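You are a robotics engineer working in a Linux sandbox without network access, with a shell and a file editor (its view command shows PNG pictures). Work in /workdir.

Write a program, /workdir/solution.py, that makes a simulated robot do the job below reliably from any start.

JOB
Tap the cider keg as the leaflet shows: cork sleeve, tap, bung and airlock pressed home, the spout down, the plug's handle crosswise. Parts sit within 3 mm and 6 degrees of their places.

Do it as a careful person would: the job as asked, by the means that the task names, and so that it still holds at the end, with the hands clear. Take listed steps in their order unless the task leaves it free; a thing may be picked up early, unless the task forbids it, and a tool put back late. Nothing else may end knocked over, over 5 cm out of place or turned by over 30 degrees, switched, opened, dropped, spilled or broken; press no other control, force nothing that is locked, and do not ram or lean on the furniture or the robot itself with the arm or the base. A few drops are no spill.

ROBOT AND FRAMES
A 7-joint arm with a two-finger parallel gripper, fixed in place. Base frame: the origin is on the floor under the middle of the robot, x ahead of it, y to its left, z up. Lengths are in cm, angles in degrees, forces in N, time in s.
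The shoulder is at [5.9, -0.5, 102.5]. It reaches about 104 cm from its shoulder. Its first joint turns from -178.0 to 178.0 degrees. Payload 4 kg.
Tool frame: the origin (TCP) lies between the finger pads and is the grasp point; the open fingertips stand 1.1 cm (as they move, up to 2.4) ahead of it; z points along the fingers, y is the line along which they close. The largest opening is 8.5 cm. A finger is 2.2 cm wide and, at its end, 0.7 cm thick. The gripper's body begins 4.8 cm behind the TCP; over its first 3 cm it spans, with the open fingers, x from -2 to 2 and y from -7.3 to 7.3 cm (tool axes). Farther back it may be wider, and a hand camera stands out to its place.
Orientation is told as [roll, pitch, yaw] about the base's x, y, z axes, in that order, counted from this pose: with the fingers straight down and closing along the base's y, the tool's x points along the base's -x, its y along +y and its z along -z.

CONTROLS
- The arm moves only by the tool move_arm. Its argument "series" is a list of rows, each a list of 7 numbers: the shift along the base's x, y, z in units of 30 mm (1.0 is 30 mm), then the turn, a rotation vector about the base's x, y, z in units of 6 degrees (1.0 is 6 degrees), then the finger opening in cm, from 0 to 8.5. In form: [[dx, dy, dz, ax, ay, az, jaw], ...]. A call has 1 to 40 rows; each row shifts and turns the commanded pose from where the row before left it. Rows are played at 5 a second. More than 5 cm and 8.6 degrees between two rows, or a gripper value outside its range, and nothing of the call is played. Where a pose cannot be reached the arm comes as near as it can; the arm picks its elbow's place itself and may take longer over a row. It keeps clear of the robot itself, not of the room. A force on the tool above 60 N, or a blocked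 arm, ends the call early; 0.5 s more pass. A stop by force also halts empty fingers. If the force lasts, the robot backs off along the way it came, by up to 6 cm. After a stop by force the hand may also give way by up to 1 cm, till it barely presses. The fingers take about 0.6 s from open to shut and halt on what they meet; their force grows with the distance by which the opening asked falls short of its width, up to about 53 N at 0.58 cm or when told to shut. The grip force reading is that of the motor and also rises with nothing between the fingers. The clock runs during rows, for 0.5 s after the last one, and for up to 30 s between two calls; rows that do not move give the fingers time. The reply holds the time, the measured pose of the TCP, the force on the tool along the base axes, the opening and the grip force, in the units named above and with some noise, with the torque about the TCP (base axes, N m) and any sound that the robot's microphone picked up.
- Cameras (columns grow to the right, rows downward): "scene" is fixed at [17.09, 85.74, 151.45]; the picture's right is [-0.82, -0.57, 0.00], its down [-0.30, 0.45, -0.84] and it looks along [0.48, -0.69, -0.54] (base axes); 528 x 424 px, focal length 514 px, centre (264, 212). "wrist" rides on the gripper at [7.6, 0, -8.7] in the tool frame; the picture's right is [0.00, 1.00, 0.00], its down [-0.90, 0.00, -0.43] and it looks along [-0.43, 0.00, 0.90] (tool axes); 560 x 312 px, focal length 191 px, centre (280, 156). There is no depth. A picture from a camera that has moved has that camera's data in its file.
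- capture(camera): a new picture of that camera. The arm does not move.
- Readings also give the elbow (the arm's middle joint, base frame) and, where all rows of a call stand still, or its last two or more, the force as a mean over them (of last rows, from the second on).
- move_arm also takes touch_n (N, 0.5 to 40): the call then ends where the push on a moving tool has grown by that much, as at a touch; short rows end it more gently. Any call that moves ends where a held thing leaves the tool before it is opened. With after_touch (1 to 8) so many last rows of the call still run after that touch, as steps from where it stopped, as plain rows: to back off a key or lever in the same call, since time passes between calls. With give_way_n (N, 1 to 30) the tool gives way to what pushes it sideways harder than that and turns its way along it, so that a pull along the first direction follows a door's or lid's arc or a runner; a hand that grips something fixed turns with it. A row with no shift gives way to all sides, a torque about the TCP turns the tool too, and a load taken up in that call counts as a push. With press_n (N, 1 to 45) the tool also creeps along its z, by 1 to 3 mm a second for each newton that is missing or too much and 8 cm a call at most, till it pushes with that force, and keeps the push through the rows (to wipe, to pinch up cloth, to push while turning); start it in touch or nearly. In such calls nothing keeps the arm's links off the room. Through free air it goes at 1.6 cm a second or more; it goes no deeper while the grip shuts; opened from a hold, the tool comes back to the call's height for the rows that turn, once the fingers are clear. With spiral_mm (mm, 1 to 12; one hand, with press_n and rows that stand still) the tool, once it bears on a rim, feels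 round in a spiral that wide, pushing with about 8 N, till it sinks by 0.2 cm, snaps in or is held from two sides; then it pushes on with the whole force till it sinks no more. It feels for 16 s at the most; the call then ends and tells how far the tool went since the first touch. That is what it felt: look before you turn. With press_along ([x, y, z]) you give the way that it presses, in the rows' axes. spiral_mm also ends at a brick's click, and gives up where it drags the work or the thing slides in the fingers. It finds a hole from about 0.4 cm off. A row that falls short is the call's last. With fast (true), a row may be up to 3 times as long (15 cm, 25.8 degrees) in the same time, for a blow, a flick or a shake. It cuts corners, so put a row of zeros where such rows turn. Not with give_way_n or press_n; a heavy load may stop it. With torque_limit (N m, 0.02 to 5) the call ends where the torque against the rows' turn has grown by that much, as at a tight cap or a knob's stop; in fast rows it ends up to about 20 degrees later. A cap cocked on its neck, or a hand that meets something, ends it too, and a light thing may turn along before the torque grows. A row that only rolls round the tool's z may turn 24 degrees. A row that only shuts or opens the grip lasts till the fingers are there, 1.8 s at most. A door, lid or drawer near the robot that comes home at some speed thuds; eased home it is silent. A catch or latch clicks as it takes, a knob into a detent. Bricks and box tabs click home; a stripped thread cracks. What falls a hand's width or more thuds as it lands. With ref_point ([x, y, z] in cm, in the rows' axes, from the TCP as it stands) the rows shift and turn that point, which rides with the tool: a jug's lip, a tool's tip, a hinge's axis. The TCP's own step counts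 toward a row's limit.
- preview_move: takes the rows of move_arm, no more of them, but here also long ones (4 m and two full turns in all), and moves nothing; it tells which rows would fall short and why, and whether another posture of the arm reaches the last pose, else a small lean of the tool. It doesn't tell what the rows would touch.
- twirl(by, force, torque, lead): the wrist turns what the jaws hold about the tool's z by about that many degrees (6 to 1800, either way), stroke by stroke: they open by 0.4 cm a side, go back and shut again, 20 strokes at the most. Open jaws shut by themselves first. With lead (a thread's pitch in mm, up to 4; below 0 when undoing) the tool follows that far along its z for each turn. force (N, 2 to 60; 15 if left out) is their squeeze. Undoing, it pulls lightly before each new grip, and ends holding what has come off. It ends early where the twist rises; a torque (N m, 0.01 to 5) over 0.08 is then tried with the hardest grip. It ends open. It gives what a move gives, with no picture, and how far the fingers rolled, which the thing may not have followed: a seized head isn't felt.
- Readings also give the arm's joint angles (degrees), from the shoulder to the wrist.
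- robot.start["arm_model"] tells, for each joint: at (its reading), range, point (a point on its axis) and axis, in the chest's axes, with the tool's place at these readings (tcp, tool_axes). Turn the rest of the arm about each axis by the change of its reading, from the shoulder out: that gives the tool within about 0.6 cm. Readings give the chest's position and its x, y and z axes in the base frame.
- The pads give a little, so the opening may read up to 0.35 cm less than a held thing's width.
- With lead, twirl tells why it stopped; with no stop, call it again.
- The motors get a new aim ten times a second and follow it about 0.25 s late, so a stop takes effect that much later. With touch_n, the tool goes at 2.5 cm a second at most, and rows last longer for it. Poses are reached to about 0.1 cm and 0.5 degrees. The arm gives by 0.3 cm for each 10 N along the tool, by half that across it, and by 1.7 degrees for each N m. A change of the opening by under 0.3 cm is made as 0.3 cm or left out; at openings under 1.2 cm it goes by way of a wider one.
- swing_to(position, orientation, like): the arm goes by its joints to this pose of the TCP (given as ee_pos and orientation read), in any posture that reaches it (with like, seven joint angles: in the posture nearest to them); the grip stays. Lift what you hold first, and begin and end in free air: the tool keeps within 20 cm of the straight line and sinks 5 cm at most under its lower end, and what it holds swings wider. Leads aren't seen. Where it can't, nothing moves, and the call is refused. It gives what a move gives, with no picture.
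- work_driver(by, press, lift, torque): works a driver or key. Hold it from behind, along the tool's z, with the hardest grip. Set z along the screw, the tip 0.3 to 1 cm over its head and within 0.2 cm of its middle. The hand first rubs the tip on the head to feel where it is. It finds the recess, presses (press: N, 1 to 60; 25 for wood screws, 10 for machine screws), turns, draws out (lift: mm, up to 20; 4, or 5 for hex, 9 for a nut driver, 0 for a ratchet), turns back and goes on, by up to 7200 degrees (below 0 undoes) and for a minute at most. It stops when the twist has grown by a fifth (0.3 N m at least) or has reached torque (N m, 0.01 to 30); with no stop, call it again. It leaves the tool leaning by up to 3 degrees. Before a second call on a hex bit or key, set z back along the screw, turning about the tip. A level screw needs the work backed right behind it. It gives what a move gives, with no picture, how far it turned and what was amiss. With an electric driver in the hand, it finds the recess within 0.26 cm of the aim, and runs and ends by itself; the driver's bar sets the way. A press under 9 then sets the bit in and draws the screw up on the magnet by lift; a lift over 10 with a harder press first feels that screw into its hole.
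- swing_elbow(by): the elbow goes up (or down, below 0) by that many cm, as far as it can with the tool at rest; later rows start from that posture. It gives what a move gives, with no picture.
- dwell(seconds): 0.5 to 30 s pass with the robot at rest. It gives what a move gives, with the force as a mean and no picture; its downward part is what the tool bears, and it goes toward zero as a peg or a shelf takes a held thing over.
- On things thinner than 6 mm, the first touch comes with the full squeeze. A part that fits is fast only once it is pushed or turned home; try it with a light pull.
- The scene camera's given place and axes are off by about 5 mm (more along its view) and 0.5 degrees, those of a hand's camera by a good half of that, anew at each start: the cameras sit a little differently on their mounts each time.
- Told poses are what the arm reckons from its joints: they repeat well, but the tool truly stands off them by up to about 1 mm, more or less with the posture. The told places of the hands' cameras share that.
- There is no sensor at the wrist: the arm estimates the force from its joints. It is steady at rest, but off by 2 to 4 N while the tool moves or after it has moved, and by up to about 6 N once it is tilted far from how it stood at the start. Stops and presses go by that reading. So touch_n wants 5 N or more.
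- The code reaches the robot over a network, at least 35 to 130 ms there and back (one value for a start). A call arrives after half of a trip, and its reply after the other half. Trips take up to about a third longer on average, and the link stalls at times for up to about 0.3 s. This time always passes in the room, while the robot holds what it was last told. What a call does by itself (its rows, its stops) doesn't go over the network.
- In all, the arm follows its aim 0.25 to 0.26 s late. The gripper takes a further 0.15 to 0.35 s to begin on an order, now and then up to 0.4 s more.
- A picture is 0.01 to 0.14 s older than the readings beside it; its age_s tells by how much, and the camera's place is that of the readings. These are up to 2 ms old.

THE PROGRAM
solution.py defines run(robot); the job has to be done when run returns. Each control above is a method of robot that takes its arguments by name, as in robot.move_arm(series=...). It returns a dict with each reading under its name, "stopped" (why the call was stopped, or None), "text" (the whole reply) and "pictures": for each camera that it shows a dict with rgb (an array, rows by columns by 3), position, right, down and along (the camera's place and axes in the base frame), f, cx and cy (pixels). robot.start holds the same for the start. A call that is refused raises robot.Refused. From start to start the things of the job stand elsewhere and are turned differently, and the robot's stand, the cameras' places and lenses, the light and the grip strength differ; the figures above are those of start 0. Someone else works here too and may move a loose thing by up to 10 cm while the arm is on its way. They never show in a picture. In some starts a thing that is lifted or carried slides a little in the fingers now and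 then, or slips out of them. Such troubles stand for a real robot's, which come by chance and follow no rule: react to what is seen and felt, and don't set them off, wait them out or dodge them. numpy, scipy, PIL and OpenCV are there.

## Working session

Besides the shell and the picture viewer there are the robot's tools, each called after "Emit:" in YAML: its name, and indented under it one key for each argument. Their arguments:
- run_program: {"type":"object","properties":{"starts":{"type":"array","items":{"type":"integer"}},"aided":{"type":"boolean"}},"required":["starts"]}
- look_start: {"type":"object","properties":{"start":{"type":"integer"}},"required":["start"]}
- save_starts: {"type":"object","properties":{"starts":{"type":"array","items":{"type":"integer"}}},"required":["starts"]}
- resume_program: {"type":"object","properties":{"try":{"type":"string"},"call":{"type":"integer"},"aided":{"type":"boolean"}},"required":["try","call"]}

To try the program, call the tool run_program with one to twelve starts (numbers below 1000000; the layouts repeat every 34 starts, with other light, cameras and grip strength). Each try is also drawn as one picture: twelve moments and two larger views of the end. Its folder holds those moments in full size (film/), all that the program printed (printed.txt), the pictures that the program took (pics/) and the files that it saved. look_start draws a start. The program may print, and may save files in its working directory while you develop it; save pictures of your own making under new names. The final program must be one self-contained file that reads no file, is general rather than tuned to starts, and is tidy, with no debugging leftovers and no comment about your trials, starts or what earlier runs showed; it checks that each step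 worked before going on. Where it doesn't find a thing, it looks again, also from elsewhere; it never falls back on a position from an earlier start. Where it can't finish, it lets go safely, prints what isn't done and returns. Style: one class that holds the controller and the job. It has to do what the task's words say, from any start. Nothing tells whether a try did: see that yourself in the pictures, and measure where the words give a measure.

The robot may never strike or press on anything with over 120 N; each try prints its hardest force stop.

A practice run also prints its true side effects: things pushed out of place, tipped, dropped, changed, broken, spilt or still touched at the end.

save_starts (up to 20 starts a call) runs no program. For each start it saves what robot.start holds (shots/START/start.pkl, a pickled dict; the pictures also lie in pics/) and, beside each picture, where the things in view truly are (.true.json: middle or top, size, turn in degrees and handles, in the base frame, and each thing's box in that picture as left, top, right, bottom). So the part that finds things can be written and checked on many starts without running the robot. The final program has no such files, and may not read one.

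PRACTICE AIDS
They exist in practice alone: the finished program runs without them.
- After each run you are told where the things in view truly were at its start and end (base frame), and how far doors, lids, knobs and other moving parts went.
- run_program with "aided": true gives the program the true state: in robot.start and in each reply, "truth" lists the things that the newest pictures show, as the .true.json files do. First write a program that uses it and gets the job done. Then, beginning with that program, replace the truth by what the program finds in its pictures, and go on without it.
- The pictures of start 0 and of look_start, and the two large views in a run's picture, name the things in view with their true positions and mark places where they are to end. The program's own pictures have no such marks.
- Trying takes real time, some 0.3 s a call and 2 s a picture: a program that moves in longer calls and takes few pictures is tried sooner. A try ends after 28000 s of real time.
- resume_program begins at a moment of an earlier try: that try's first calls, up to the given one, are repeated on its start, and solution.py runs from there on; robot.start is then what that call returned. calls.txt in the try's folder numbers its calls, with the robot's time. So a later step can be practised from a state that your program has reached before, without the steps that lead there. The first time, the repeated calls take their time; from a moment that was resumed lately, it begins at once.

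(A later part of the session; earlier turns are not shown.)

```bash
cd /workdir; cat src/b_vision.py
```

```text
# ---------------------------------------------------------------- pictures

AREA_PITCH = 0.75  # AREA is a grid of places, at the table's height, that the arm could reach
AREA = grid(np.arange(10, 115, AREA_PITCH), np.arange(-105, 105, AREA_PITCH), (TABLE,)).reshape(140, 280, 3)
PRESENT, SURE = 0.43, 0.56  # how well a part has to show in its seat, and on the table
GAMMA = 1.5


def inside(mask):
    """How far each place of AREA lies inside a mask."""
    return cv2.distanceTransform(mask, cv2.DIST_L2, 5) * AREA_PITCH


def colour_maps(rgb):
    """For each material, how surely each pixel shows it (-1 to 1), judged against the green table top."""
    logs = np.log(cv2.GaussianBlur(rgb.astype(np.float32), (0, 0), 0.6) + 6)
    red, light, blue = logs[..., 0] - logs[..., 1], logs[..., 1], logs[..., 2] - logs[..., 1]
    greenness = np.where((red < 0.2) & (light > 3.8), -np.maximum(red - 0.1, blue) - red - blue, -1)
    table = greenness >= np.percentile(greenness, 92)
    for _ in range(4):
        middle = [np.median(channel[table]) for channel in (red, blue, light)]
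        distance = np.hypot(red - middle[0], blue - middle[1]) + (light <= 3.8)
        table = distance <= max(0.07, distance.min())
    red, blue, light = red - middle[0], blue - middle[1], light - middle[2]

    def all_of(*tests):
        return np.clip(np.minimum.reduce(tests), -1, 1).astype(np.float32)

    green = all_of((0.11 - np.abs(red)) / 0.04, (0.15 - np.abs(blue)) / 0.05, (0.16 - red - blue) / 0.06,
                   (light + 1.2) / 0.2)
    return {
        "table": green,
        "paper": -green,
        "wood": all_of((red - 0.17) / 0.06, (0.95 - red) / 0.2, (red - blue - 0.25) / 0.1, (light + 1.4) / 0.3),
        "walnut": all_of((red - 0.2) / 0.08, (red - blue - 0.15) / 0.1, (-0.35 - light) / 0.2),
        "white": all_of((red + blue - 0.13) / 0.06, (0.35 - red) / 0.1, (blue - 0.02) / 0.05, (light + 0.7) / 0.2),
        "red": all_of((red - 0.75) / 0.15, (blue + 0.1) / 0.15),
        "blue": all_of((blue - red - 0.13) / 0.08, (-0.4 - light) / 0.2),
    }


def new_view(camera, picture, tool, jaw):
    axes = facing(np.array(picture["along"], float), np.array(picture["down"], float))
    rgb = np.asarray(picture["rgb"])
    return Record(camera=camera, told=shift(picture["position"]) @ axes, f=picture["f"], size=rgb.shape[1::-1],
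                  centre=np.array([picture["cx"], picture["cy"]]) - 0.5, colours=colour_maps(rgb),
                  tones=cv2.GaussianBlur((rgb.astype(np.float32) / 128) ** GAMMA, (0, 0), 0.5), tool=tool,
                  hand=finger_solids(jaw) + [PALM] + (WRIST if camera == "scene" else []))


def project(view, points):
    """Pixels of points in the camera's frame; what is behind the camera lands outside the picture."""
    ahead = points[..., 2:] > 0.5
    return np.where(ahead, points[..., :2] / np.where(ahead, points[..., 2:], 1) * view.f + view.centre, -1e3)


def sample(image, pixels, method=cv2.INTER_LINEAR):
    pixels = pixels.astype(np.float32)
    return cv2.remap(image, pixels[..., 0], pixels[..., 1], method)


def blocked(body, place, eye, points, grow):
    """Which points a solid, grown by so much, hides from the eye."""
    local = inverse(place)
    eye, planes = apply(local, eye), body.planes
    rate = (apply(local, points) - eye) @ planes[:, :3].T
    with np.errstate(divide="ignore", invalid="ignore"):
        crossing = (grow - planes[:, 3] - planes[:, :3] @ eye) / rate
    enter, leave = np.where(rate < 0, crossing, -9).max(1), np.where(rate > 0, crossing, 9).min(1)
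    return (enter < leave) & (enter < 1) & (leave > 0)


def may_hide(body, place, eye, spot):
    """Whether a solid lies on the eye's side of a spot."""
    planes = body.planes @ inverse(place)
    parting = planes[(planes @ np.r_[spot, 1]).argmax()]
    return parting @ np.r_[eye, 1] < 0


def silhouette(view, eye, placed_solids):
    """The pixels that these solids cover."""
    mask = np.zeros(view.size[::-1], np.uint8)
    along = np.linspace(0, 1, 12)[:, None, None]
    for body, place in placed_solids:
        points = apply(inverse(eye) @ place, np.vstack(along * body.edges[:, 0] + (1 - along) * body.edges[:, 1]))
        pixels = project(view, points[points[:, 2] > 1])
        if len(pixels) > 2:
            cv2.fillConvexPoly(mask, cv2.convexHull(np.round(pixels).astype(np.int32)), 1)
    return cv2.dilate(mask, np.ones((3, 3), np.uint8)) > 0


# ---------------------------------------------------------------- finding shapes by their colour

def lying_turns(name):
    """The ways in which a loose part may stand, lie or lean, and the tilt of its axis in each."""
    rolls = {"tap": circle(4), "plug": circle(8)[:4]}.get(name, [0])
    yaws, tilts, rolls = grid(circle(24), np.array((0, 65, 90, 115, 180)) * DEG, rolls).T
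    turns = spin(Z, yaws) @ spin(Y, tilts) @ spin(Z, rolls)
    looks = turns[:, :3, :3].reshape(-1, 9) if MODELS[name].rolls else turns[:, :3, 2]
    different = np.unique(looks.round(2) + 0.0, axis=0, return_index=True)[1]
    return turns[different], tilts[different]


def stencils(shape, turns, sight):
    """A square of probe points across a line of sight, and for each colour and turn of the shape the
    weights that compare the probes inside its outline with those just outside."""
    across = facing(sight, Y + 0.37 * X)[:3, :2]
    cells = 26 if shape.radius < 20 else 40
    cell = 2.5 * shape.radius / cells
    probes = (grid(np.arange(cells), np.arange(cells))[:, ::-1] - (cells - 1) / 2) * cell @ across.T
    colours = sorted({body.colour for body in shape.painted if body.colour})
    weights = {colour: np.zeros((len(turns), cells * cells), np.float32) for colour in colours}
    for k, turn in enumerate(turns[:, :3, :3]):
        paint = np.zeros((cells, cells), np.uint8)
        turned = [((body.corners - shape.middle) @ turn.T, body.colour) for body in shape.painted]
        for corners, colour in sorted(turned, key=lambda item: -(item[0] @ sight).max()):
            flat = corners @ across / (1 + corners @ sight / (sight @ sight))[:, None] / cell + (cells - 1) / 2
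            flat -= 0.5 * unit(flat - flat.mean(0))
            cv2.fillConvexPoly(paint, cv2.convexHull(np.round(flat * 16).astype(np.int32)),
                               colours.index(colour) + 1 if colour else 9, shift=4)
        for number, colour in enumerate(colours, 1):
            inside = (paint == number).astype(np.uint8)
            around = (cv2.dilate(inside, np.ones((5, 5), np.uint8)) > inside) & (paint != 9)
            weights[colour][k] = (inside / max(inside.sum(), 25) - around / max(around.sum(), 25)).ravel()
    return probes, {colour: w / (2 * len(colours)) for colour, w in weights.items()}


def colour_match(shape, turns, middles, sights):
    """How well (-1 to 1) the shape shows for each turn and each place of its middle. A sight is a view,
    its camera's pose and the mask of the pixels that count."""
    score, counted = 0, 0.3
    for view, eye, valid in sights:
        probes, weights = stencils(shape, turns, middles.mean(0) - eye[:3, 3])
        local = inverse(eye)
        pixels = project(view, apply(local, middles)[:, None] + probes @ local[:3, :3].T)
        seen = sample(valid, pixels)
        for colour, weight in weights.items():
            score = score + weight @ (sample(view.colours[colour], pixels) * seen).T
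            counted = counted + np.abs(weight) @ seen.T
    return score / counted


def colour_peaks(colour, size, places, sights, count):
    """The places at which the views agree best on a patch of this colour and size."""
    total, counted = np.zeros(len(places)), 0.5
    for view, eye, valid in sights:
        points = apply(inverse(eye), places)
        blur = max(1.0, 0.25 * size * view.f / np.median(norm(points)))
        maps = cv2.GaussianBlur(np.dstack([(view.colours[colour] + 1) / 2 * valid, valid]), (0, 0), blur)
        found = np.vstack([sample(maps, pixels[None])[0] for pixels in np.array_split(project(view, points), 8)])
        total, counted = total + found[:, 0], counted + found[:, 1]
    strength, peaks = total / counted, []
    while len(peaks) < count and strength.max() > 0.02:
        peaks.append(places[strength.argmax()])
        strength[norm(places[:, :2] - peaks[-1][:2]) < 0.75 * size] = 0
    return peaks


# ---------------------------------------------------------------- fitting shapes to edges

def contour(shape, eye, gap):
    """Points, about this angle apart, on the lines of a shape that an eye in its frame sees, and their tangents."""
    lines, on_solid = [], 0
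    for body in shape.solids:
        left, right = (planes[:, :3] @ eye + planes[:, 3] > 0 for planes in (body.left, body.right))
        lines.append(body.edges[(left != right) | (left & right & body.sharp)])
        on_solid += len(lines[-1])
    for segments, normals in shape.marks:
        lines.append(segments[(unit(eye - segments[:, 0]) * normals).sum(1) > 0.25])
    start, end = np.vstack(lines).swapaxes(0, 1)
    lengths = norm(unit(start - eye) - unit(end - eye)) / gap
    reached = np.cumsum(lengths)
    steps = np.arange(0.5, reached[-1])
    line = np.searchsorted(reached, steps)
    points = end[line] + ((reached[line] - steps) / lengths[line])[:, None] * (start - end)[line]
    visible = np.ones(len(points), bool)
    for body in shape.solids:
        visible &= (line >= on_solid) | ~blocked(body, np.eye(4), eye, points, -0.04)
    return points[visible], unit(end - start)[line][visible]


def nearest_edges(view, pixels, normals, reach):
    """How far along its normal each pixel is from an edge of the picture, and how clear that edge is (0 to 1)."""
    steps = np.arange(-reach - 1.5, reach + 1.6, 0.5)
    line = pixels[:, None] + steps[:, None] * normals[:, None]
    aside = (normals[:, ::-1] * (1, -1))[:, None]
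    tones = sum(sample(view.tones, line + k * aside, cv2.INTER_CUBIC) for k in (-1, 0, 1)) / 3
    level = np.maximum(tones, 0).mean((1, 2)) ** (1 / GAMMA) + 0.03
    change = 43 * norm(tones[:, 2:] - tones[:, :-2]) / level[:, None]
    before, here, after, steps = change[:, :-2], change[:, 1:-1], change[:, 2:], steps[2:-2]
    merit = np.where((here >= after) & (here > before), np.minimum(here, 40) * np.exp(-1.4 * (steps / reach) ** 2), 0)
    best = np.arange(len(merit)), merit.argmax(1)
    before, here, after = before[best], here[best], after[best]
    offset = steps[best[1]] + np.clip(0.25 * (before - after) / np.minimum(before - 2 * here + after, -1e-6), -0.5, 0.5)
    return offset, np.clip((here - 4) / 16, 0, 1) * (merit[best] > 0)


def edge_errors(view, eye, name, places, reach):
    """Compares a thing's lines with a picture's edges: the errors in pixels, their weights, and how they
    change with a small motion of the thing (in its frame) and of the camera (in its frame)."""
    shape, relative = MODELS[name], inverse(eye) @ places[name]
    points, tangents = contour(shape, inverse(relative)[:3, 3], (2.5 if name in PARTS else 5) / view.f)
    pixels = project(view, apply(relative, points))
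    keep = ((pixels > reach + 3) & (pixels < np.array(view.size) - reach - 4)).all(1)
    others = [(body, place, 0.05) for other, place in places.items() if other != name for body in MODELS[other].bulk]
    for body, place, grow in others + [(body, view.tool, 0.15) for body in view.hand]:
        if keep.any():
            keep[keep] = ~blocked(body, place, eye[:3, 3], apply(places[name], points[keep]), grow)
    if keep.sum() < 3:
        return None
    points, pixels = points[keep], pixels[keep]
    seen = apply(relative, points)
    across = np.cross(seen, tangents[keep] @ relative[:3, :3].T)
    across /= np.maximum(norm(across[:, :2]), 1e-9)[:, None]
    offset, weight = nearest_edges(view, pixels, across[:, :2], reach)
    gain = across * view.f / seen[:, 2:]
    own = gain @ relative[:3, :3]
    return Record(offset=offset, weight=weight, pixels=pixels,
                  by_thing=np.hstack([own, np.cross(points - shape.middle, own)]),
                  by_camera=-np.hstack([gain, np.cross(seen, gain)]))


def fit_edges(views, places, mounts, slack, reaches):
    """Moves things and camera mounts till the things' lines lie on the pictures' edges.

    slack gives, for each thing or camera to be fitted, a 6 x n matrix of the motions that are likely.
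    Returns the new places and mounts, and for each thing the share of its lines that found an edge."""
    start, now = {**places, **mounts}, {**places, **mounts}
    ends = np.cumsum([0] + [motions.shape[1] for motions in slack.values()])
    columns = {name: slice(a, b) for name, a, b in zip(slack, ends, ends[1:])}
    amounts, support = np.zeros(ends[-1]), {}
    for reach in reaches:
        rows, errors, weights, owners = [np.zeros((0, ends[-1]))], [[]], [[]], []
        for view, name in product(views, [name for name in slack if name in places]):
            found = edge_errors(view, view.told @ now[view.camera], name, {key: now[key] for key in places}, reach)
            if found:
                rows.append(np.zeros((len(found.offset), ends[-1])))
                rows[-1][:, columns[name]] = found.by_thing @ slack[name]
                if view.camera in slack:
                    rows[-1][:, columns[view.camera]] = found.by_camera @ slack[view.camera]
                errors.append(found.offset)
                weights.append(found.weight)
                owners += [name] * len(found.offset)
        rows, errors, weights = np.vstack(rows), np.concatenate(errors), np.concatenate(weights)
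        step = np.zeros(ends[-1])
        for _ in range(8):
            trust = weights / (1 + ((errors - rows @ step) / (0.25 * reach)) ** 2) / (0.4 * reach) ** 2
            step = np.linalg.solve(rows.T * trust @ rows + np.eye(ends[-1]), rows.T @ (trust * errors) - amounts)
        amounts += step
        hits = np.minimum(2 * weights, 1) * (np.abs(errors - rows @ step) < 0.9)
        for name, motions in slack.items():
            middle = MODELS[name].middle if name in places else np.zeros(3)
            now[name] = start[name] @ shift(middle) @ twist(motions @ amounts[columns[name]]) @ shift(-middle)
            mine = [owner == name for owner in owners]
            support[name] = hits[mine].sum() / (sum(mine) + 5)
    return {name: now[name] for name in places}, {name: now[name] for name in mounts}, support


def freedom(shifts, turns, axes=np.eye(3)):
    """Likely motions: so many cm along, and so many degrees about, each of the axes."""
    return np.kron(np.eye(2), axes) * np.r_[np.broadcast_to(shifts, 3), np.broadcast_to(turns, 3) * DEG]
```

```bash
cd /workdir; cat src/c_arm.py src/d_grasps.py; python -m pyflakes solution.py 2>&1 | head
```

```text
# ---------------------------------------------------------------- the arm

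def read_pose(reading):
    turn = Rotation.from_euler("xyz", reading["orientation"], degrees=True).as_matrix()
    return pose(turn @ FINGERS_DOWN, reading["ee_pos"])


def arm_model(start):
    told = start["arm_model"]
    chest = pose(np.transpose(start["chest axes"]), start["chest position"])
    arm = Record(zero=np.radians(told["at"]), limits=np.radians(told["range"]), points=apply(chest, told["point"]),
                 axes=unit(np.array(told["axis"]) @ chest[:3, :3].T),
                 tool=chest @ pose(np.transpose(told["tool_axes"]), told["tcp"]))
    (arm.tool,), (arm.points,), (arm.axes,) = forward(arm, np.zeros((1, 7)))
    arm.zero = np.zeros(7)
    arm.shoulder = np.r_[arm.points[0, :2], arm.points[1, 2]]
    arm.upper, arm.fore, arm.hand = np.diff([*arm.points[[1, 3, 5], 2], arm.tool[2, 3]])
    arm.signs = np.sign(arm.axes @ (Y + Z))
    return arm


def forward(arm, joints):
    """For each row of joint angles the tool's pose, and a point on each joint's axis and its direction."""
    carried, points, axes = pose(at=np.zeros((len(joints), 3))), [], []
    for point, axis, angles in zip(arm.points, arm.axes, (joints - arm.zero).T):
        points.append(apply(carried, [point])[:, 0])
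        axes.append(carried[:, :3, :3] @ axis)
        carried = carried @ shift(point) @ spin(axis, angles) @ shift(-point)
    return carried @ arm.tool, np.stack(points, 1), np.stack(axes, 1)


def converge(arm, joints, goals, turning=1.0):
    """Moves each row of joint angles as little as it can towards its goal, within the joints' ranges."""
    weights = np.r_[np.full(3, 1 / 30), np.full(3, turning)]
    for _ in range(10):
        tools, points, axes = forward(arm, joints)
        error = np.hstack([(goals - tools)[:, :3, 3], turn_between(tools, goals)]) * weights
        rates = np.dstack([np.cross(axes, tools[:, None, :3, 3] - points), axes]) * weights
        step = rates @ np.linalg.solve(rates.swapaxes(1, 2) @ rates + 0.002 * np.eye(6), error[..., None])
        joints = np.clip(joints + np.clip(step[..., 0], -0.3, 0.3), *(arm.limits + (1 * DEG, -1 * DEG)).T)
    return joints


def ball_joint(turns, other_way):
    """The three angles, about z, y and z, that make up each turn."""
    side = -1 if other_way else 1
    return np.stack([np.arctan2(side * turns[..., 1, 2], side * turns[..., 0, 2]),
                     side * np.arccos(np.clip(turns[..., 2, 2], -1, 1)),
                     np.arctan2(side * turns[..., 2, 1], -side * turns[..., 2, 0])], -1)


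def postures(arm, tools):
    """For each pose of the tool the joint angles of a fixed set of postures, and how awkward each one is."""
    swivels = np.arange(-75, 76, 15) * DEG
    reach = tools[:, :3, 3] - arm.hand * tools[:, :3, 2] - arm.shoulder
    length, ahead = norm(reach), unit(reach)[:, None]
    bend = np.arccos(np.clip((length ** 2 - arm.upper ** 2 - arm.fore ** 2) / (2 * arm.upper * arm.fore), -1, 1))
    rise = np.arctan2(arm.fore * np.sin(bend), arm.upper + arm.fore * np.cos(bend))[:, None, None]
    above = unit(Z - ahead * ahead[..., 2:])
    out = np.cos(swivels)[:, None] * above + np.sin(swivels)[:, None] * np.cross(ahead, above)
    upper = facing(np.cos(rise) * ahead + np.sin(rise) * out, np.cross(out, ahead))[..., :3, :3]
    wrist = (upper @ spin(Y, bend)[:, None, :3, :3]).swapaxes(2, 3) @ (tools[:, None, :3, :3] @ arm.tool[:3, :3].T)
    elbow = np.broadcast_to(bend[:, None, None], upper.shape[:2] + (1,))
    joints = np.hstack([np.dstack([ball_joint(upper, back), elbow, ball_joint(wrist, flipped)])
                        for back, flipped in product((False, True), repeat=2)]) * arm.signs
    margins = np.minimum(joints - arm.limits[:, 0], arm.limits[:, 1] - joints) / DEG
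    tight = np.maximum(0, 1 - margins / (25, 15, 25, 20, 25, 15, 25))
    awkward = (3 * tight ** 2 + np.maximum(0, 5 - margins)).sum(2)
    awkward += np.tile(swivels, 4) ** 2 + np.maximum(0, 1 - np.abs(joints[..., 5]) / 0.35)
    from_mast = norm(arm.shoulder[:2] + arm.upper * upper[..., :2, 2] - MAST)
    usable = (margins > (4, 4, 4, 1, 4, 4, 4)).all(2) & (joints[..., 3] > 14 * DEG) & np.tile(from_mast > 15, 4)
    return joints, np.where(usable, awkward, np.inf)


def postures_along(arm, legs):
    """Like postures, for tools that go through several poses (legs, tools, 4, 4) in one posture.
    Gives the joint angles at the first pose."""
    joints, awkward = zip(*(postures(arm, tools) for tools in legs))
    jumps = np.abs(np.array(joints) - joints[0]).max((0, 3))
    return joints[0], np.where(jumps < 60 * DEG, np.max(awkward, 0) + 0.5 * jumps, np.inf)


def travel(start, goal):
    return 0.25 * np.abs(goal - start).max(-1) + 0.05 * np.abs(goal - start).sum(-1)


# ---------------------------------------------------------------- keeping clear

BODY_POINTS = np.vstack([points + 0.5 * unit(points - points.mean(0))
                         for points in (skin(body, 1.8) for body in [PALM] + WRIST)])


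@lru_cache(maxsize=None)
def finger_points(jaw):
    return np.vstack([skin(body, 0.6 if k < 2 else 1.1) for k, body in enumerate(finger_solids(jaw))])


def hand_points(jaw):
    return np.vstack([finger_points(round(jaw, 1)), BODY_POINTS])


def obstacle(body, place):
    corners = apply(place, body.corners)
    return Record(planes=body.planes @ inverse(place), low=corners.min(0), high=corners.max(0))


def clearance(poses, points, obstacles, enough, floor=TABLE):
    """For each pose of a cloud of points its least distance from the table and the obstacles, up to enough."""
    if len(poses) > 200:
        return np.concatenate([clearance(half, points, obstacles, enough, floor) for half in np.array_split(poses, 2)])
    clouds = apply(poses, points)
    gaps = np.minimum(clouds[..., 2].min(1) - floor, enough)
    low, high = clouds.min(1), clouds.max(1)
    for thing in obstacles:
        sets = np.nonzero((gaps > -0.2) & ((high > thing.low - enough) & (low < thing.high + enough)).all(1))[0]
        near = clouds[sets]
        which, point = np.nonzero(((near > thing.low - enough) & (near < thing.high + enough)).all(2))
        distances = (near[which, point] @ thing.planes[:, :3].T + thing.planes[:, 3]).max(1)
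        np.minimum.at(gaps, sets[which], distances)
    return gaps


# ---------------------------------------------------------------- ways to hold a part

HOVER = 6.0  # how far back the hand waits before and after a grasp
STANDOFF = 1.5  # how far before its hole a part's tip waits
ASTRAY = 0.8  # a part this far aside is not in its hole
ROOMY, TIGHT, GRAZING = 0.9, 0.2, -0.15  # gaps between the hand and other things
TWIST, WIGGLE = 18 * DEG, 5 * DEG
LOWERING = [shift(3 * Z), shift(1.5 * Z)]
FEELING_PUSH, SLIDING_PUSH, WIGGLING_PUSH, HELD_PUSH, FIRM_PUSH = 15, 15, 25, 33, 48
EASY, PINCH = 9, 15  # the cost of a plan that needs no bettering, and the least cost of a rough grasp


def grasp_table(tools, width, opening, costs):
    """Grasps: the tool's pose in the part's frame, the width gripped, the opening before and after, and a cost."""
    fields = [("tool", float, (4, 4)), ("width", float), ("opening", float), ("cost", float)]
    return np.array([(tool, width, opening, cost) for tool, cost in zip(tools, costs)], fields).view(np.recarray)


def own_turns(name):
    """The turns about its axis after which a part looks the same."""
    return spin(Z, MODELS[name].rolls or circle(24))


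def own_gaps(name, tools, jaw):
    """How far the hand keeps from a part, at each pose of the tool in the part's frame."""
    part = [obstacle(body, np.eye(4)) for body in MODELS[name].solids]
    pads = [obstacle(body, np.eye(4)) for body in finger_solids(jaw)[:2]]
    return np.minimum(clearance(tools, hand_points(jaw), part, 0.5, floor=-np.inf),
                      clearance(inverse(tools), MODELS[name].corners, pads, 0.5, floor=-np.inf))


def hold(name, tools, width, play, costs):
    """Those poses of the tool, in a part's frame, to which the hand can come and shut on this width."""
    opening = min(width + play, WIDE_OPEN)
    for back, jaw, needed in ((-0.3, width + 0.35, 0.03), (0, opening, 0.15), (1.5, opening, 0.15), (3, opening, 0.15)):
        clear = own_gaps(name, tools @ shift(-back * Z), jaw) > needed
        tools, costs = tools[clear], costs[clear]
    return grasp_table(tools, width, opening, costs)


def holds_across(name, face, play, leans, depths, cost):
    """Grasps across a part's axis, with the fingers leaning every way along it."""
    roll, width, low, high, spread = face
    rolls = [roll, roll + np.pi] if roll is not None else circle(16) if MODELS[name].rolls else [0]
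    roll, lean, flip, height, depth = grid(rolls, leans, (0, np.pi), np.linspace(low, high, 5)[1:], depths).T
    tools = (shift(height[:, None] * Z) @ spin(Y, np.pi - lean) @ spin(Z, flip)
             @ shift((depth - fingertip(width))[:, None] * Z))
    lines = apply(inverse(tools), grid((0, -spread, spread), (0,), np.linspace(low, high, 30))).reshape(-1, 3, 30, 3)
    gripped = ((np.abs(lines[..., 0]) < 1.05) & (lines[..., 2] < fingertip(width) - 0.15)).mean(2) * (high - low)
    costs = cost + 2.5 * np.maximum(0, 1.8 - gripped[:, 0]) + 0.5 * (1.4 - depth) * np.sin(lean)
    firm = gripped.max(1) > 0.7
    return hold(name, (spin(Z, roll - np.pi / 2) @ tools)[firm], width, play, costs[firm])


def holds_by_ends(name, play, depths, asides, cost):
    """Grasps by a part's two ends, which only serve to move it."""
    shape = MODELS[name]
    length = shape.nose + shape.back
    roll, flip, depth, aside = grid(circle(12) if shape.rolls else [0], (0, np.pi), depths, asides).T
    tools = (spin(Z, roll) @ shift((shape.back - length / 2) * Z) @ facing(X, Z) @ spin(Z, flip)
             @ shift((depth - fingertip(length))[:, None] * Z + aside[:, None] * X))
    return hold(name, tools, length, play, cost + 4 - depth + np.abs(aside))


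@lru_cache(maxsize=None)
def holds(name):
    """The ways to hold a part. Snug ones, for tight places, open the fingers less and may grip less deep."""
    shape, found = MODELS[name], []
    for cost, play, step, depths, asides in ((0, 1.4, 15, (0.5, 0.9, 1.4), (0,)),
                                             (3, 0.7, 7.5, (0.1, 0.3, 0.6), (-0.7, 0, 0.7))):
        found += [holds_across(name, face, play, np.arange(0, 181, step) * DEG, depths, cost + 2 * rank)
                  for rank, face in enumerate(shape.holds)]
        if shape.nose + shape.back < WIDE_OPEN - 0.8:
            found.append(holds_by_ends(name, play, [depth for depth in depths if depth > 0.2], asides, cost))
    return np.concatenate(found).view(np.recarray)


@lru_cache(maxsize=None)
def pinches(name):
    """Rough grasps, askew and anywhere on a part, which only serve to get it out of a tight spot."""
    shape = MODELS[name]
    roll, skew, lean, flip, along, depth = grid(circle(6) if shape.rolls else [0], np.arange(-60, 91, 30) * DEG,
                                                circle(18), (0, np.pi), (-0.4, 0, 0.4), (0.1, 0.6)).T
    tips = (shift(shape.middle + shape.radius * along[:, None] * Z) @ spin(Z, roll) @ spin(X, skew) @ spin(Y, lean)
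            @ spin(Z, flip) @ shift(depth[:, None] * Z))
    x, y, z = np.moveaxis(apply(inverse(tips), shape.skin), -1, 0)
    low, high = (side * np.where((np.abs(x) < 1.3) & (z < 0.1), side * y, -9).max(1) for side in (-1, 1))
    widths = np.ceil(2 * (high - low)) / 2
    tools = tips @ shift((low + high)[:, None] / 2 * Y)
    found = [hold(name, tools[widths == width] @ shift(-fingertip(width) * Z), width, 0.5,
                  PINCH + (2 * np.abs(np.sin(2 * skew)) + 3 * np.abs(along) - 4 * depth + 3)[widths == width])
             for width in np.arange(1, 6.1, 0.5) if (widths == width).any()]
    return np.concatenate(found).view(np.recarray)


def pushes(name):
    """Poses of the tool, in a part's frame, at which the fingertips bear on the middle of its back."""
    jaw = {"sleeve": 1.2, "tap": 1.8}.get(name, 0.0)
    roll, lean, flip = grid(circle(4) if MODELS[name].rolls else [0], np.arange(0, 61, 15) * DEG, (0, np.pi)).T
    edge = -1.1 * (lean > 0) * np.cos(flip)
    tools = (spin(Z, roll) @ shift(MODELS[name].back * Z) @ spin(Y, np.pi - lean) @ spin(Z, flip)
             @ shift(edge[:, None] * X - fingertip(jaw) * Z))
    clear = own_gaps(name, shift(0.3 * Z) @ tools, jaw) > 0.05
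    return grasp_table(tools[clear], jaw, jaw, 4 * lean[clear])


def give(tool, force):
    """How far the tool's aim has to move to change its push by this force."""
    return 0.04 * (force + (force @ tool[:3, 2]) * tool[:3, 2])
python3.13: No module named pyflakes
```

```bash
cd /workdir; grep -n "log(\|pickle\|open(\|truth" solution.py | head; wc -l solution.py; md5sum solution.py; cp solution.py solution_clean_v6.py
```

```text
297:    logs = np.log(cv2.GaussianBlur(rgb.astype(np.float32), (0, 0), 0.6) + 6)
1641 solution.py
7ce1145e0392df05a4b8ac41fa2a4865  solution.py
```

Emit:
run_program:
  starts: [204,205,206,207,208,209,210,211,212,213,214,215]

```text
start 204: the program ran to its end; ended at 666 s after 336 calls; force stops 0; side effects: none; picture: runs/041_start204/film.png
truly, at the start (base frame, cm): tap plug middle [67.9, 18.7, 76.5], turned 30.0 degrees; cork sleeve middle [51.5, 25.6, 76.4], turned -90.0 degrees; wooden tap middle [52.3, 15.6, 78.1], turned -90.0 degrees; wooden bung middle [58.7, 37.9, 75.7], turned -142.0 degrees; white airlock middle [66.3, 11.9, 75.6], turned -178.0 degrees
truly, at the end (base frame, cm): tap plug middle [52.9, -2.0, 85.5], turned -90.0 degrees; cork sleeve middle [58.9, -2.0, 84.0], turned -90.0 degrees; wooden tap middle [53.9, -2.0, 83.5], turned -90.0 degrees; wooden bung middle [69.4, -2.0, 95.9], turned -180.0 degrees; white airlock middle [69.4, -1.9, 99.3], turned -125.0 degrees
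The keg is tapped.

start 205: the program ran to its end; ended at 744 s after 390 calls; force stops 0; side effects: none; picture: runs/041_start205/film.png
truly, at the start (base frame, cm): tap plug middle [41.5, 23.9, 75.0], turned 2.0 degrees; cork sleeve middle [35.3, 45.4, 76.4], turned -96.0 degrees; wooden tap middle [35.1, 35.4, 78.1], turned -96.0 degrees; wooden bung middle [51.3, 44.9, 75.7], turned 152.0 degrees; white airlock middle [33.9, 54.1, 75.6], turned 172.0 degrees
truly, at the end (base frame, cm): tap plug middle [32.9, 13.1, 85.4], turned -90.0 degrees; cork sleeve middle [38.9, 13.0, 84.0], turned -90.0 degrees; wooden tap middle [33.9, 13.0, 83.5], turned -90.0 degrees; wooden bung middle [49.4, 13.0, 95.8], turned 180.0 degrees; white airlock middle [49.4, 13.0, 99.3], turned -134.0 degrees
The keg is tapped.

start 206: the program ran to its end; ended at 712 s after 375 calls; force stops 0; side effects: none; picture: runs/041_start206/film.png
truly, at the start (base frame, cm): tap plug middle [57.6, 40.9, 76.5], turned 80.0 degrees; cork sleeve middle [33.3, 55.7, 76.4], turned -86.0 degrees; wooden tap middle [34.8, 45.8, 78.1], turned -86.0 degrees; wooden bung middle [52.6, 52.7, 75.7], turned 2.0 degrees; white airlock middle [38.6, 38.2, 75.6], turned 3.0 degrees
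truly, at the end (base frame, cm): tap plug middle [33.0, 23.0, 85.5], turned 90.0 degrees; cork sleeve middle [38.9, 23.0, 84.0], turned -90.0 degrees; wooden tap middle [33.9, 23.0, 83.5], turned -90.0 degrees; wooden bung middle [49.4, 23.0, 95.9], turned 90.0 degrees; white airlock middle [49.4, 23.0, 99.3], turned 114.0 degrees
The keg is tapped.

start 207: the program ran to its end; ended at 683 s after 367 calls; force stops 0; side effects: none; picture: runs/041_start207/film.png
truly, at the start (base frame, cm): tap plug middle [37.6, 47.4, 76.5], turned 129.0 degrees; cork sleeve middle [40.2, 37.5, 76.4], turned -87.0 degrees; wooden tap middle [41.5, 27.5, 78.1], turned -87.0 degrees; wooden bung middle [46.3, 49.6, 75.7], turned 109.0 degrees; white airlock middle [54.5, 24.0, 75.6], turned -20.0 degrees
truly, at the end (base frame, cm): tap plug middle [38.0, 8.0, 85.5], turned -90.0 degrees; cork sleeve middle [43.9, 8.0, 84.0], turned -90.0 degrees; wooden tap middle [38.9, 8.0, 83.5], turned -90.0 degrees; wooden bung middle [54.4, 8.0, 95.9], turned 90.0 degrees; white airlock middle [54.4, 8.0, 99.3], turned -115.0 degrees
The keg is tapped.

start 208: the program ran to its end; ended at 549 s after 291 calls; force stops 0; side effects: none; picture: runs/041_start208/film.png
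truly, at the start (base frame, cm): tap plug middle [40.4, 29.1, 76.5], turned 51.0 degrees; cork sleeve middle [52.9, 51.7, 76.4], turned -67.0 degrees; wooden tap middle [57.4, 42.7, 78.1], turned -67.0 degrees; wooden bung middle [46.6, 42.6, 75.7], turned -126.0 degrees; white airlock middle [46.6, 47.3, 75.6], turned -104.0 degrees
truly, at the end (base frame, cm): tap plug middle [43.0, 18.0, 85.5], turned 90.0 degrees; cork sleeve middle [48.9, 18.0, 84.0], turned -90.0 degrees; wooden tap middle [43.9, 18.0, 83.5], turned -90.0 degrees; wooden bung middle [59.4, 18.0, 95.9], turned -90.0 degrees; white airlock middle [59.4, 17.9, 99.3], turned -131.0 degrees
The keg is tapped.

start 209: the program ran to its end; ended at 899 s after 476 calls; force stops 0; side effects: none; picture: runs/041_start209/film.png
truly, at the start (base frame, cm): tap plug middle [49.4, 47.4, 76.5], turned 7.0 degrees; cork sleeve middle [35.0, 61.2, 76.4], turned -97.0 degrees; wooden tap middle [34.6, 51.2, 78.1], turned -97.0 degrees; wooden bung middle [25.8, 63.8, 75.8], turned 67.0 degrees; white airlock middle [44.8, 72.5, 75.6], turned 166.0 degrees
truly, at the end (base frame, cm): tap plug middle [33.0, 28.0, 85.5], turned 90.0 degrees; cork sleeve middle [38.9, 28.0, 84.0], turned -90.0 degrees; wooden tap middle [33.9, 28.0, 83.5], turned -90.0 degrees; wooden bung middle [49.4, 28.0, 95.9], turned 90.0 degrees; white airlock middle [49.4, 28.0, 99.3], turned -150.0 degrees
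The keg is tapped.

start 210: the program ran to its end; ended at 778 s after 395 calls; force stops 0; side effects: none; picture: runs/041_start210/film.png
truly, at the start (base frame, cm): tap plug middle [28.5, 33.3, 76.5], turned -107.0 degrees; cork sleeve middle [37.4, 41.4, 76.4], turned -39.0 degrees; wooden tap middle [45.7, 35.7, 78.1], turned -39.0 degrees; wooden bung middle [39.2, 53.9, 75.7], turned -141.0 degrees; white airlock middle [57.9, 38.1, 75.6], turned 170.0 degrees
truly, at the end (base frame, cm): tap plug middle [53.0, 14.8, 85.5], turned -45.0 degrees; cork sleeve middle [57.2, 19.0, 84.0], turned -45.0 degrees; wooden tap middle [53.7, 15.5, 83.5], turned -45.0 degrees; wooden bung middle [64.6, 26.5, 95.9], turned 135.0 degrees; white airlock middle [64.6, 26.5, 99.3], turned -94.0 degrees
The keg is tapped.

start 211: the program ran to its end; ended at 968 s after 507 calls; force stops 0; side effects: none; picture: runs/041_start211/film.png
truly, at the start (base frame, cm): tap plug middle [44.1, 26.5, 75.5], turned 88.0 degrees; cork sleeve middle [35.9, 46.9, 76.4], turned -96.0 degrees; wooden tap middle [35.6, 36.8, 78.1], turned -96.0 degrees; wooden bung middle [50.0, 35.6, 75.7], turned 14.0 degrees; white airlock middle [28.8, 48.4, 75.8], turned -165.0 degrees
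truly, at the end (base frame, cm): tap plug middle [33.0, 13.0, 85.4], turned -90.0 degrees; cork sleeve middle [38.9, 13.0, 84.0], turned -90.0 degrees; wooden tap middle [33.9, 13.0, 83.5], turned -90.0 degrees; wooden bung middle [49.4, 13.0, 95.9], turned 90.0 degrees; white airlock middle [49.4, 13.0, 99.3], turned -83.0 degrees
The keg is tapped.

start 212: the program ran to its end; ended at 982 s after 532 calls; force stops 0; side effects: none; picture: runs/041_start212/film.png
truly, at the start (base frame, cm): tap plug middle [26.8, 36.4, 76.5], turned 94.0 degrees; cork sleeve middle [36.5, 38.2, 76.4], turned -88.0 degrees; wooden tap middle [37.6, 28.2, 78.1], turned -88.0 degrees; wooden bung middle [35.6, 43.9, 75.7], turned 140.0 degrees; white airlock middle [53.1, 32.1, 75.6], turned 30.0 degrees; fittings board middle [39.0, 32.3, 75.7], turned -88.0 degrees
truly, at the end (base frame, cm): tap plug middle [33.0, 8.0, 85.5], turned -90.0 degrees; cork sleeve middle [38.9, 8.0, 84.0], turned -90.0 degrees; wooden tap middle [33.9, 8.0, 83.5], turned -90.0 degrees; wooden bung middle [49.4, 8.0, 95.9], turned -90.0 degrees; white airlock middle [49.4, 8.0, 99.3], turned -105.0 degrees; fittings board middle [39.0, 32.3, 75.7], turned -88.0 degrees
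The keg is tapped.

start 213: the program ran to its end; ended at 548 s after 290 calls; force stops 0; side effects: none; picture: runs/041_start213/film.png
truly, at the start (base frame, cm): tap plug middle [68.5, 26.3, 76.5], turned 158.0 degrees; cork sleeve middle [47.7, 38.7, 76.4], turned -93.0 degrees; wooden tap middle [48.0, 28.6, 78.1], turned -93.0 degrees; wooden bung middle [39.7, 41.9, 75.7], turned -156.0 degrees; white airlock middle [36.5, 28.9, 75.6], turned 176.0 degrees
truly, at the end (base frame, cm): tap plug middle [43.0, 8.0, 85.5], turned 90.0 degrees; cork sleeve middle [48.9, 8.0, 84.0], turned -90.0 degrees; wooden tap middle [43.9, 8.0, 83.5], turned -90.0 degrees; wooden bung middle [59.4, 8.0, 95.9], turned 180.0 degrees; white airlock middle [59.5, 8.0, 99.3], turned 156.0 degrees
The keg is tapped.

start 214: the program ran to its end; ended at 654 s after 348 calls; force stops 0; side effects: none; picture: runs/041_start214/film.png
truly, at the start (base frame, cm): tap plug middle [36.5, 29.8, 76.5], turned 88.0 degrees; cork sleeve middle [40.8, 18.2, 76.4], turned -45.0 degrees; wooden tap middle [48.4, 11.7, 78.1], turned -45.0 degrees; wooden bung middle [64.4, 15.1, 75.7], turned 57.0 degrees; white airlock middle [58.8, 18.4, 75.6], turned -158.0 degrees
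truly, at the end (base frame, cm): tap plug middle [60.1, -6.4, 85.5], turned -45.0 degrees; cork sleeve middle [64.2, -2.2, 84.0], turned -45.0 degrees; wooden tap middle [60.8, -5.7, 83.5], turned -45.0 degrees; wooden bung middle [71.7, 5.2, 95.9], turned 135.0 degrees; white airlock middle [71.6, 5.3, 99.3], turned -115.0 degrees
The keg is tapped.

start 215: the program ran to its end; ended at 722 s after 366 calls; force stops 0; side effects: none; picture: runs/041_start215/film.png
truly, at the start (base frame, cm): tap plug middle [26.9, 49.8, 76.5], turned -18.0 degrees; cork sleeve middle [38.6, 42.1, 76.4], turned -82.0 degrees; wooden tap middle [40.8, 32.3, 78.1], turned -82.0 degrees; wooden bung middle [43.4, 52.4, 75.7], turned 130.0 degrees; white airlock middle [52.5, 31.8, 75.6], turned -177.0 degrees
truly, at the end (base frame, cm): tap plug middle [33.0, 13.0, 85.5], turned 90.0 degrees; cork sleeve middle [38.9, 13.0, 84.0], turned -90.0 degrees; wooden tap middle [33.9, 13.0, 83.5], turned -90.0 degrees; wooden bung middle [49.4, 13.0, 95.9], turned 90.0 degrees; white airlock middle [49.4, 12.9, 99.3], turned -139.0 degrees
The keg is tapped.
```

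```bash
cd /workdir/runs; ls 041_start212; head -c 900 041_start212/calls.txt; echo; cat 041_start212/printed.txt; for d in 041_*; do echo $d $(grep -c -i "left the tool" $d/calls.txt) $(grep -c -i "thud" $d/calls.txt) $(ls $d/pics/*.png | wc -l); done
```

```text
calls.txt
film
film.png
pics
printed.txt
solution.py
1 0.0 s capture
2 2.5 s swing_to
3 4.0 s swing_to
4 5.5 s swing_to
5 6.4 s swing_to
6 6.4 s capture
7 7.3 s swing_to
8 9.4 s swing_to
9 11.5 s swing_to
10 12.4 s swing_to
11 12.4 s capture
12 13.5 s swing_to
13 16.1 s swing_to
14 18.8 s swing_to
15 21.6 s swing_to
16 22.4 s swing_to
17 22.4 s capture
18 23.6 s swing_to
19 25.6 s swing_to
20 27.5 s swing_to
21 29.4 s swing_to
22 31.5 s swing_to
23 33.6 s swing_to
24 36.4 s swing_to
25 38.5 s swing_to
26 39.3 s swing_to
27 39.3 s capture
28 39.4 s capture
29 70.5 s swing_to
30 71.9 s swing_to
31 73.1 s swing_to
32 74.3 s swing_to
33 75.2 s swing_to
34 75.2 s capture
35 76.8 s move_arm
36 78.9 s move_arm
37 80.3 s move_arm
38 81.6 s move_arm
39 82.5 s move_arm
40 85.5 s move_arm
41 85.5 s capture
42 87.7 s swing_to
43 88.9 s swing_to
44 90.2 s swing_to
45 91.2 s swing_to
46 92.3 s swing_to
47 93.2 s swing_to
48 93.9 s move_arm
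49 93.9 s cap
The keg is tapped.
041_start204 0 0 41
041_start205 0 0 55
041_start206 0 0 43
041_start207 0 0 48
041_start208 0 0 41
041_start209 0 0 51
041_start210 0 0 48
041_start211 0 0 63
041_start212 0 0 58
041_start213 0 0 39
041_start214 0 0 41
041_start215 0 0 48
```

View /workdir/runs/041_start212/film.png

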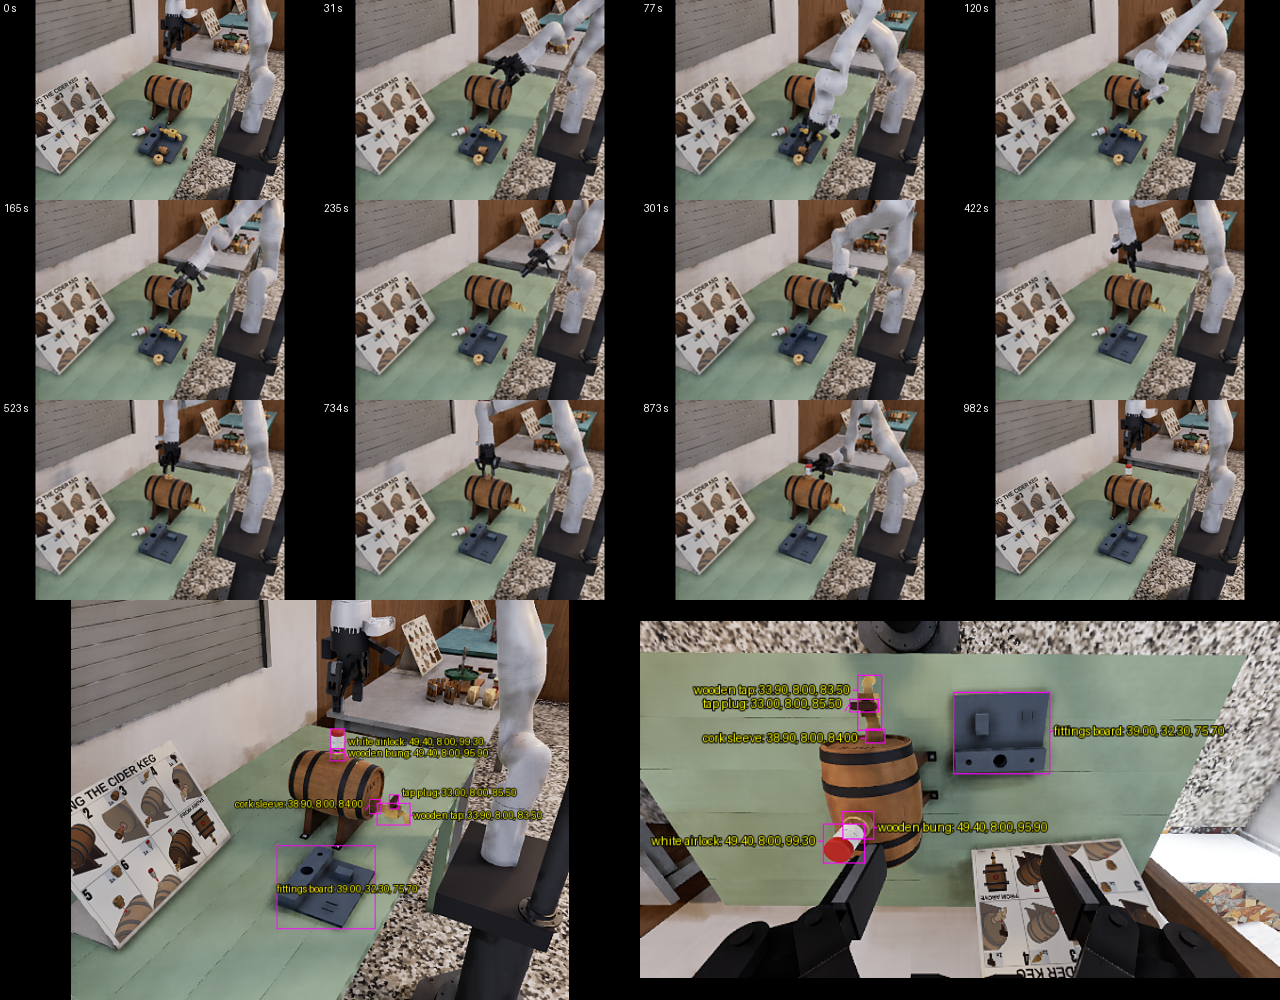

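```bash
cd /tmp; cat t_fall.py | head -40; for d in /workdir/runs/03[56]_* /workdir/runs/040_*; do n=$(awk '/^> fit bung/{f=1} /^> fit airlock/{f=0} f&&/> drive_home/{c++} END{print c+0}' $d/log.txt); s=$(grep -c "left the tool" $d/log.txt); echo -n "$(basename $d | cut -c1-3,10-):b$n,s$s "; done; echo
```

```text
from lib import *
import re
for f in sorted(glob.glob('/workdir/runs/0[23]*/all.pkl')):
    if int(f.split('/')[-2][:3])<26: continue
    A=pickle.load(open(f,'rb')); S=A['shots']; L=[l.strip() for l in open(f.replace('all.pkl','log.txt'))]
    for i,l in enumerate(L):
        if l.startswith('#') and 'left the tool' in l:
            c=int(l.split()[0][1:]); p=np.array([float(x) for x in re.search(r'\[(.*?)\]',l).group(1).split()])
            m=re.search(r'the (\w+) has slipped',L[i+1])
            if not m: continue
            n=m.group(1); T=None
            for s in S:
                if s.get('call',0)>c:
                    for t in s['truth'] or []:
                        if NAMES[t['name']]==n: T=t
                if T: break
            s=[s for s in S if s.get('call',0)<=c][-1]; K=s['places']['keg']
            q=np.array(T['centre']) if T else np.full(3,np.nan)
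            print(f.split('/')[-2][1:].replace('_start','_'),n,'h %.0f'%(p[2]-74),'at',p.round(0),'keg',apply(inverse(K),p)[:2].round(0),'->',apply(inverse(K),q).round(0),'d %.0f'%norm((q-p)[:2]),'thud'*l.count('thud'))
03546:b2,s0 03547:b1,s0 03548:b1,s1 03549:b1,s0 03550:b0,s1 03572:b1,s0 03578:b1,s0 03580:b2,s2 03588:b1,s0 03589:b1,s0 03593:b1,s0 03594:b1,s2 036102:b1,s0 036104:b1,s0 036106:b1,s0 036107:b2,s0 036109:b1,s0 036110:b1,s1 036117:b1,s0 036119:b2,s0 036121:b1,s1 036123:b1,s1 036132:b1,s0 036133:b1,s4 040137:b2,s0 040140:b1,s3 040143:b2,s3 040144:b1,s0 040150:b1,s0 040152:b1,s0 040154:b1,s0 040155:b1,s1 040159:b1,s0 040160:b1,s0 040164:b1,s0 040166:b1,s0 
```

```bash
cd /tmp; OMP_NUM_THREADS=1 timeout 500 python t_fall.py 2>&1 | cut -c1-170 | tail -70
```

```text
26_1 plug h 30 at [ 45.  -7. 104.] keg [ -5. -20.] -> [-13. -14.   1.] d 10 thud
26_1 plug h 8 at [ 46. -23.  82.] keg [ -4. -36.] -> [-10. -37.   1.] d 7 
26_1 plug h 30 at [ 48. -27. 104.] keg [ -1. -40.] -> [ 17. -26.   1.] d 23 thud
26_42 sleeve h 9 at [33. 37. 83.] keg [-16.  29.] -> [-13.  28.   2.] d 3 
27_50 plug h 25 at [50. -8. 99.] keg [ -4. -35.] -> [ -4. -12.   1.] d 23 thud
27_53 sleeve h 17 at [23. 26. 91.] keg [-26.  13.] -> [-26.  14. -73.] d 1 thudthud
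27_62 bung h 30 at [ 30. -38. 104.] keg [ -1. -29.] -> [-39. -38. -68.] d 39 thud
27_63 sleeve h 10 at [46. 22. 84.] keg [-7. 30.] -> [-4. 30.  2.] d 3 
27_63 bung h 10 at [40. 27. 84.] keg [-6. 38.] -> [-2. 37.  2.] d 5 
33_51 sleeve h 8 at [35. 43. 82.] keg [-19.  30.] -> [-16.  30.   2.] d 3 
33_53 plug h 11 at [29. 41. 85.] keg [-21.  28.] -> [-21.  28.   3.] d 0 
33_57 sleeve h 6 at [31. 35. 80.] keg [-18.  27.] -> [-15.  27.   2.] d 2 
34_50 plug h 19 at [56.  6. 93.] keg [  2. -22.] -> [-18. -38.   1.] d 25 thud
34_75 plug h 7 at [ 49. -24.  81.] keg [ -0. -37.] -> [  1. -41.   1.] d 4 
34_75 plug h 7 at [ 46. -28.  81.] keg [ -4. -41.] -> [ -9. -47.   1.] d 8 
34_75 plug h 8 at [ 38. -33.  82.] keg [-11. -46.] -> [ -8. -35.   1.] d 12 
34_75 plug h 7 at [ 40. -24.  81.] keg [ -9. -37.] -> [ -9. -37.   1.] d 1 
34_75 plug h 10 at [ 56. -25.  84.] keg [  6. -38.] -> [  6. -32.   1.] d 6 
34_78 plug h 18 at [54.  5. 92.] keg [-12.  13.] -> [-8. 13.  1.] d 5 thud
34_78 plug h 14 at [53.  1. 88.] keg [-16.  10.] -> [-11.  11.   1.] d 5 thud
34_78 plug h 6 at [39. 44. 80.] keg [ 4. 51.] -> [-2. 49.  1.] d 7 
34_78 plug h 17 at [55. -4. 91.] keg [-18.   5.] -> [-10.   5.   1.] d 8 thud
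34_80 sleeve h 11 at [31. 29. 85.] keg [-18.   6.] -> [-9. -3.  2.] d 13 
34_80 plug h 14 at [33. 32. 88.] keg [-16.   9.] -> [-9. 11.  1.] d 7 thud
34_80 plug h 11 at [51.  1. 85.] keg [  1. -22.] -> [ -2. -18.   1.] d 5 
34_80 bung h 22 at [51. 35. 96.] keg [ 1. 12.] -> [-0.  5.  2.] d 7 thud
35_48 sleeve h 10 at [51. 20. 84.] keg [-15.  15.] -> [-15.   9.   2.] d 6 
35_50 plug h 17 at [39. 18. 91.] keg [-16. -10.] -> [-54. -14. -59.] d 39 thudthud
35_80 sleeve h 11 at [33. 24. 85.] keg [-16.   1.] -> [-11.  -5.   2.] d 8 
35_80 sleeve h 6 at [49.  2. 80.] keg [  0. -21.] -> [  2. -18.   2.] d 4 
35_94 airlock h 11 at [54. 41. 85.] keg [ 0. 23.] -> [ 0. 31.  4.] d 8 
35_94 airlock h 13 at [51. 43. 87.] keg [-4. 25.] -> [ 9. 24.  2.] d 13 
36_110 plug h 20 at [33. 13. 94.] keg [-16.   5.] -> [-14.   7.   1.] d 3 thud
36_121 airlock h 27 at [ 57.  17. 101.] keg [8. 4.] -> [ 12.  79. -72.] d 75 thud
36_123 bung h 10 at [34. 30. 84.] keg [-15.  12.] -> [-15.  12.   2.] d 1 
36_133 plug h 11 at [55. 52. 85.] keg [ 6. 34.] -> [12. 34.  1.] d 6 
36_133 plug h 14 at [38.  0. 88.] keg [-12. -18.] -> [-19. -18.   1.] d 7 
36_133 plug h 7 at [ 50. -18.  81.] keg [  1. -36.] -> [ -3. -32.   1.] d 6 
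36_133 plug h 7 at [ 41. -28.  81.] keg [ -8. -46.] -> [ -9. -47.   2.] d 1 
```

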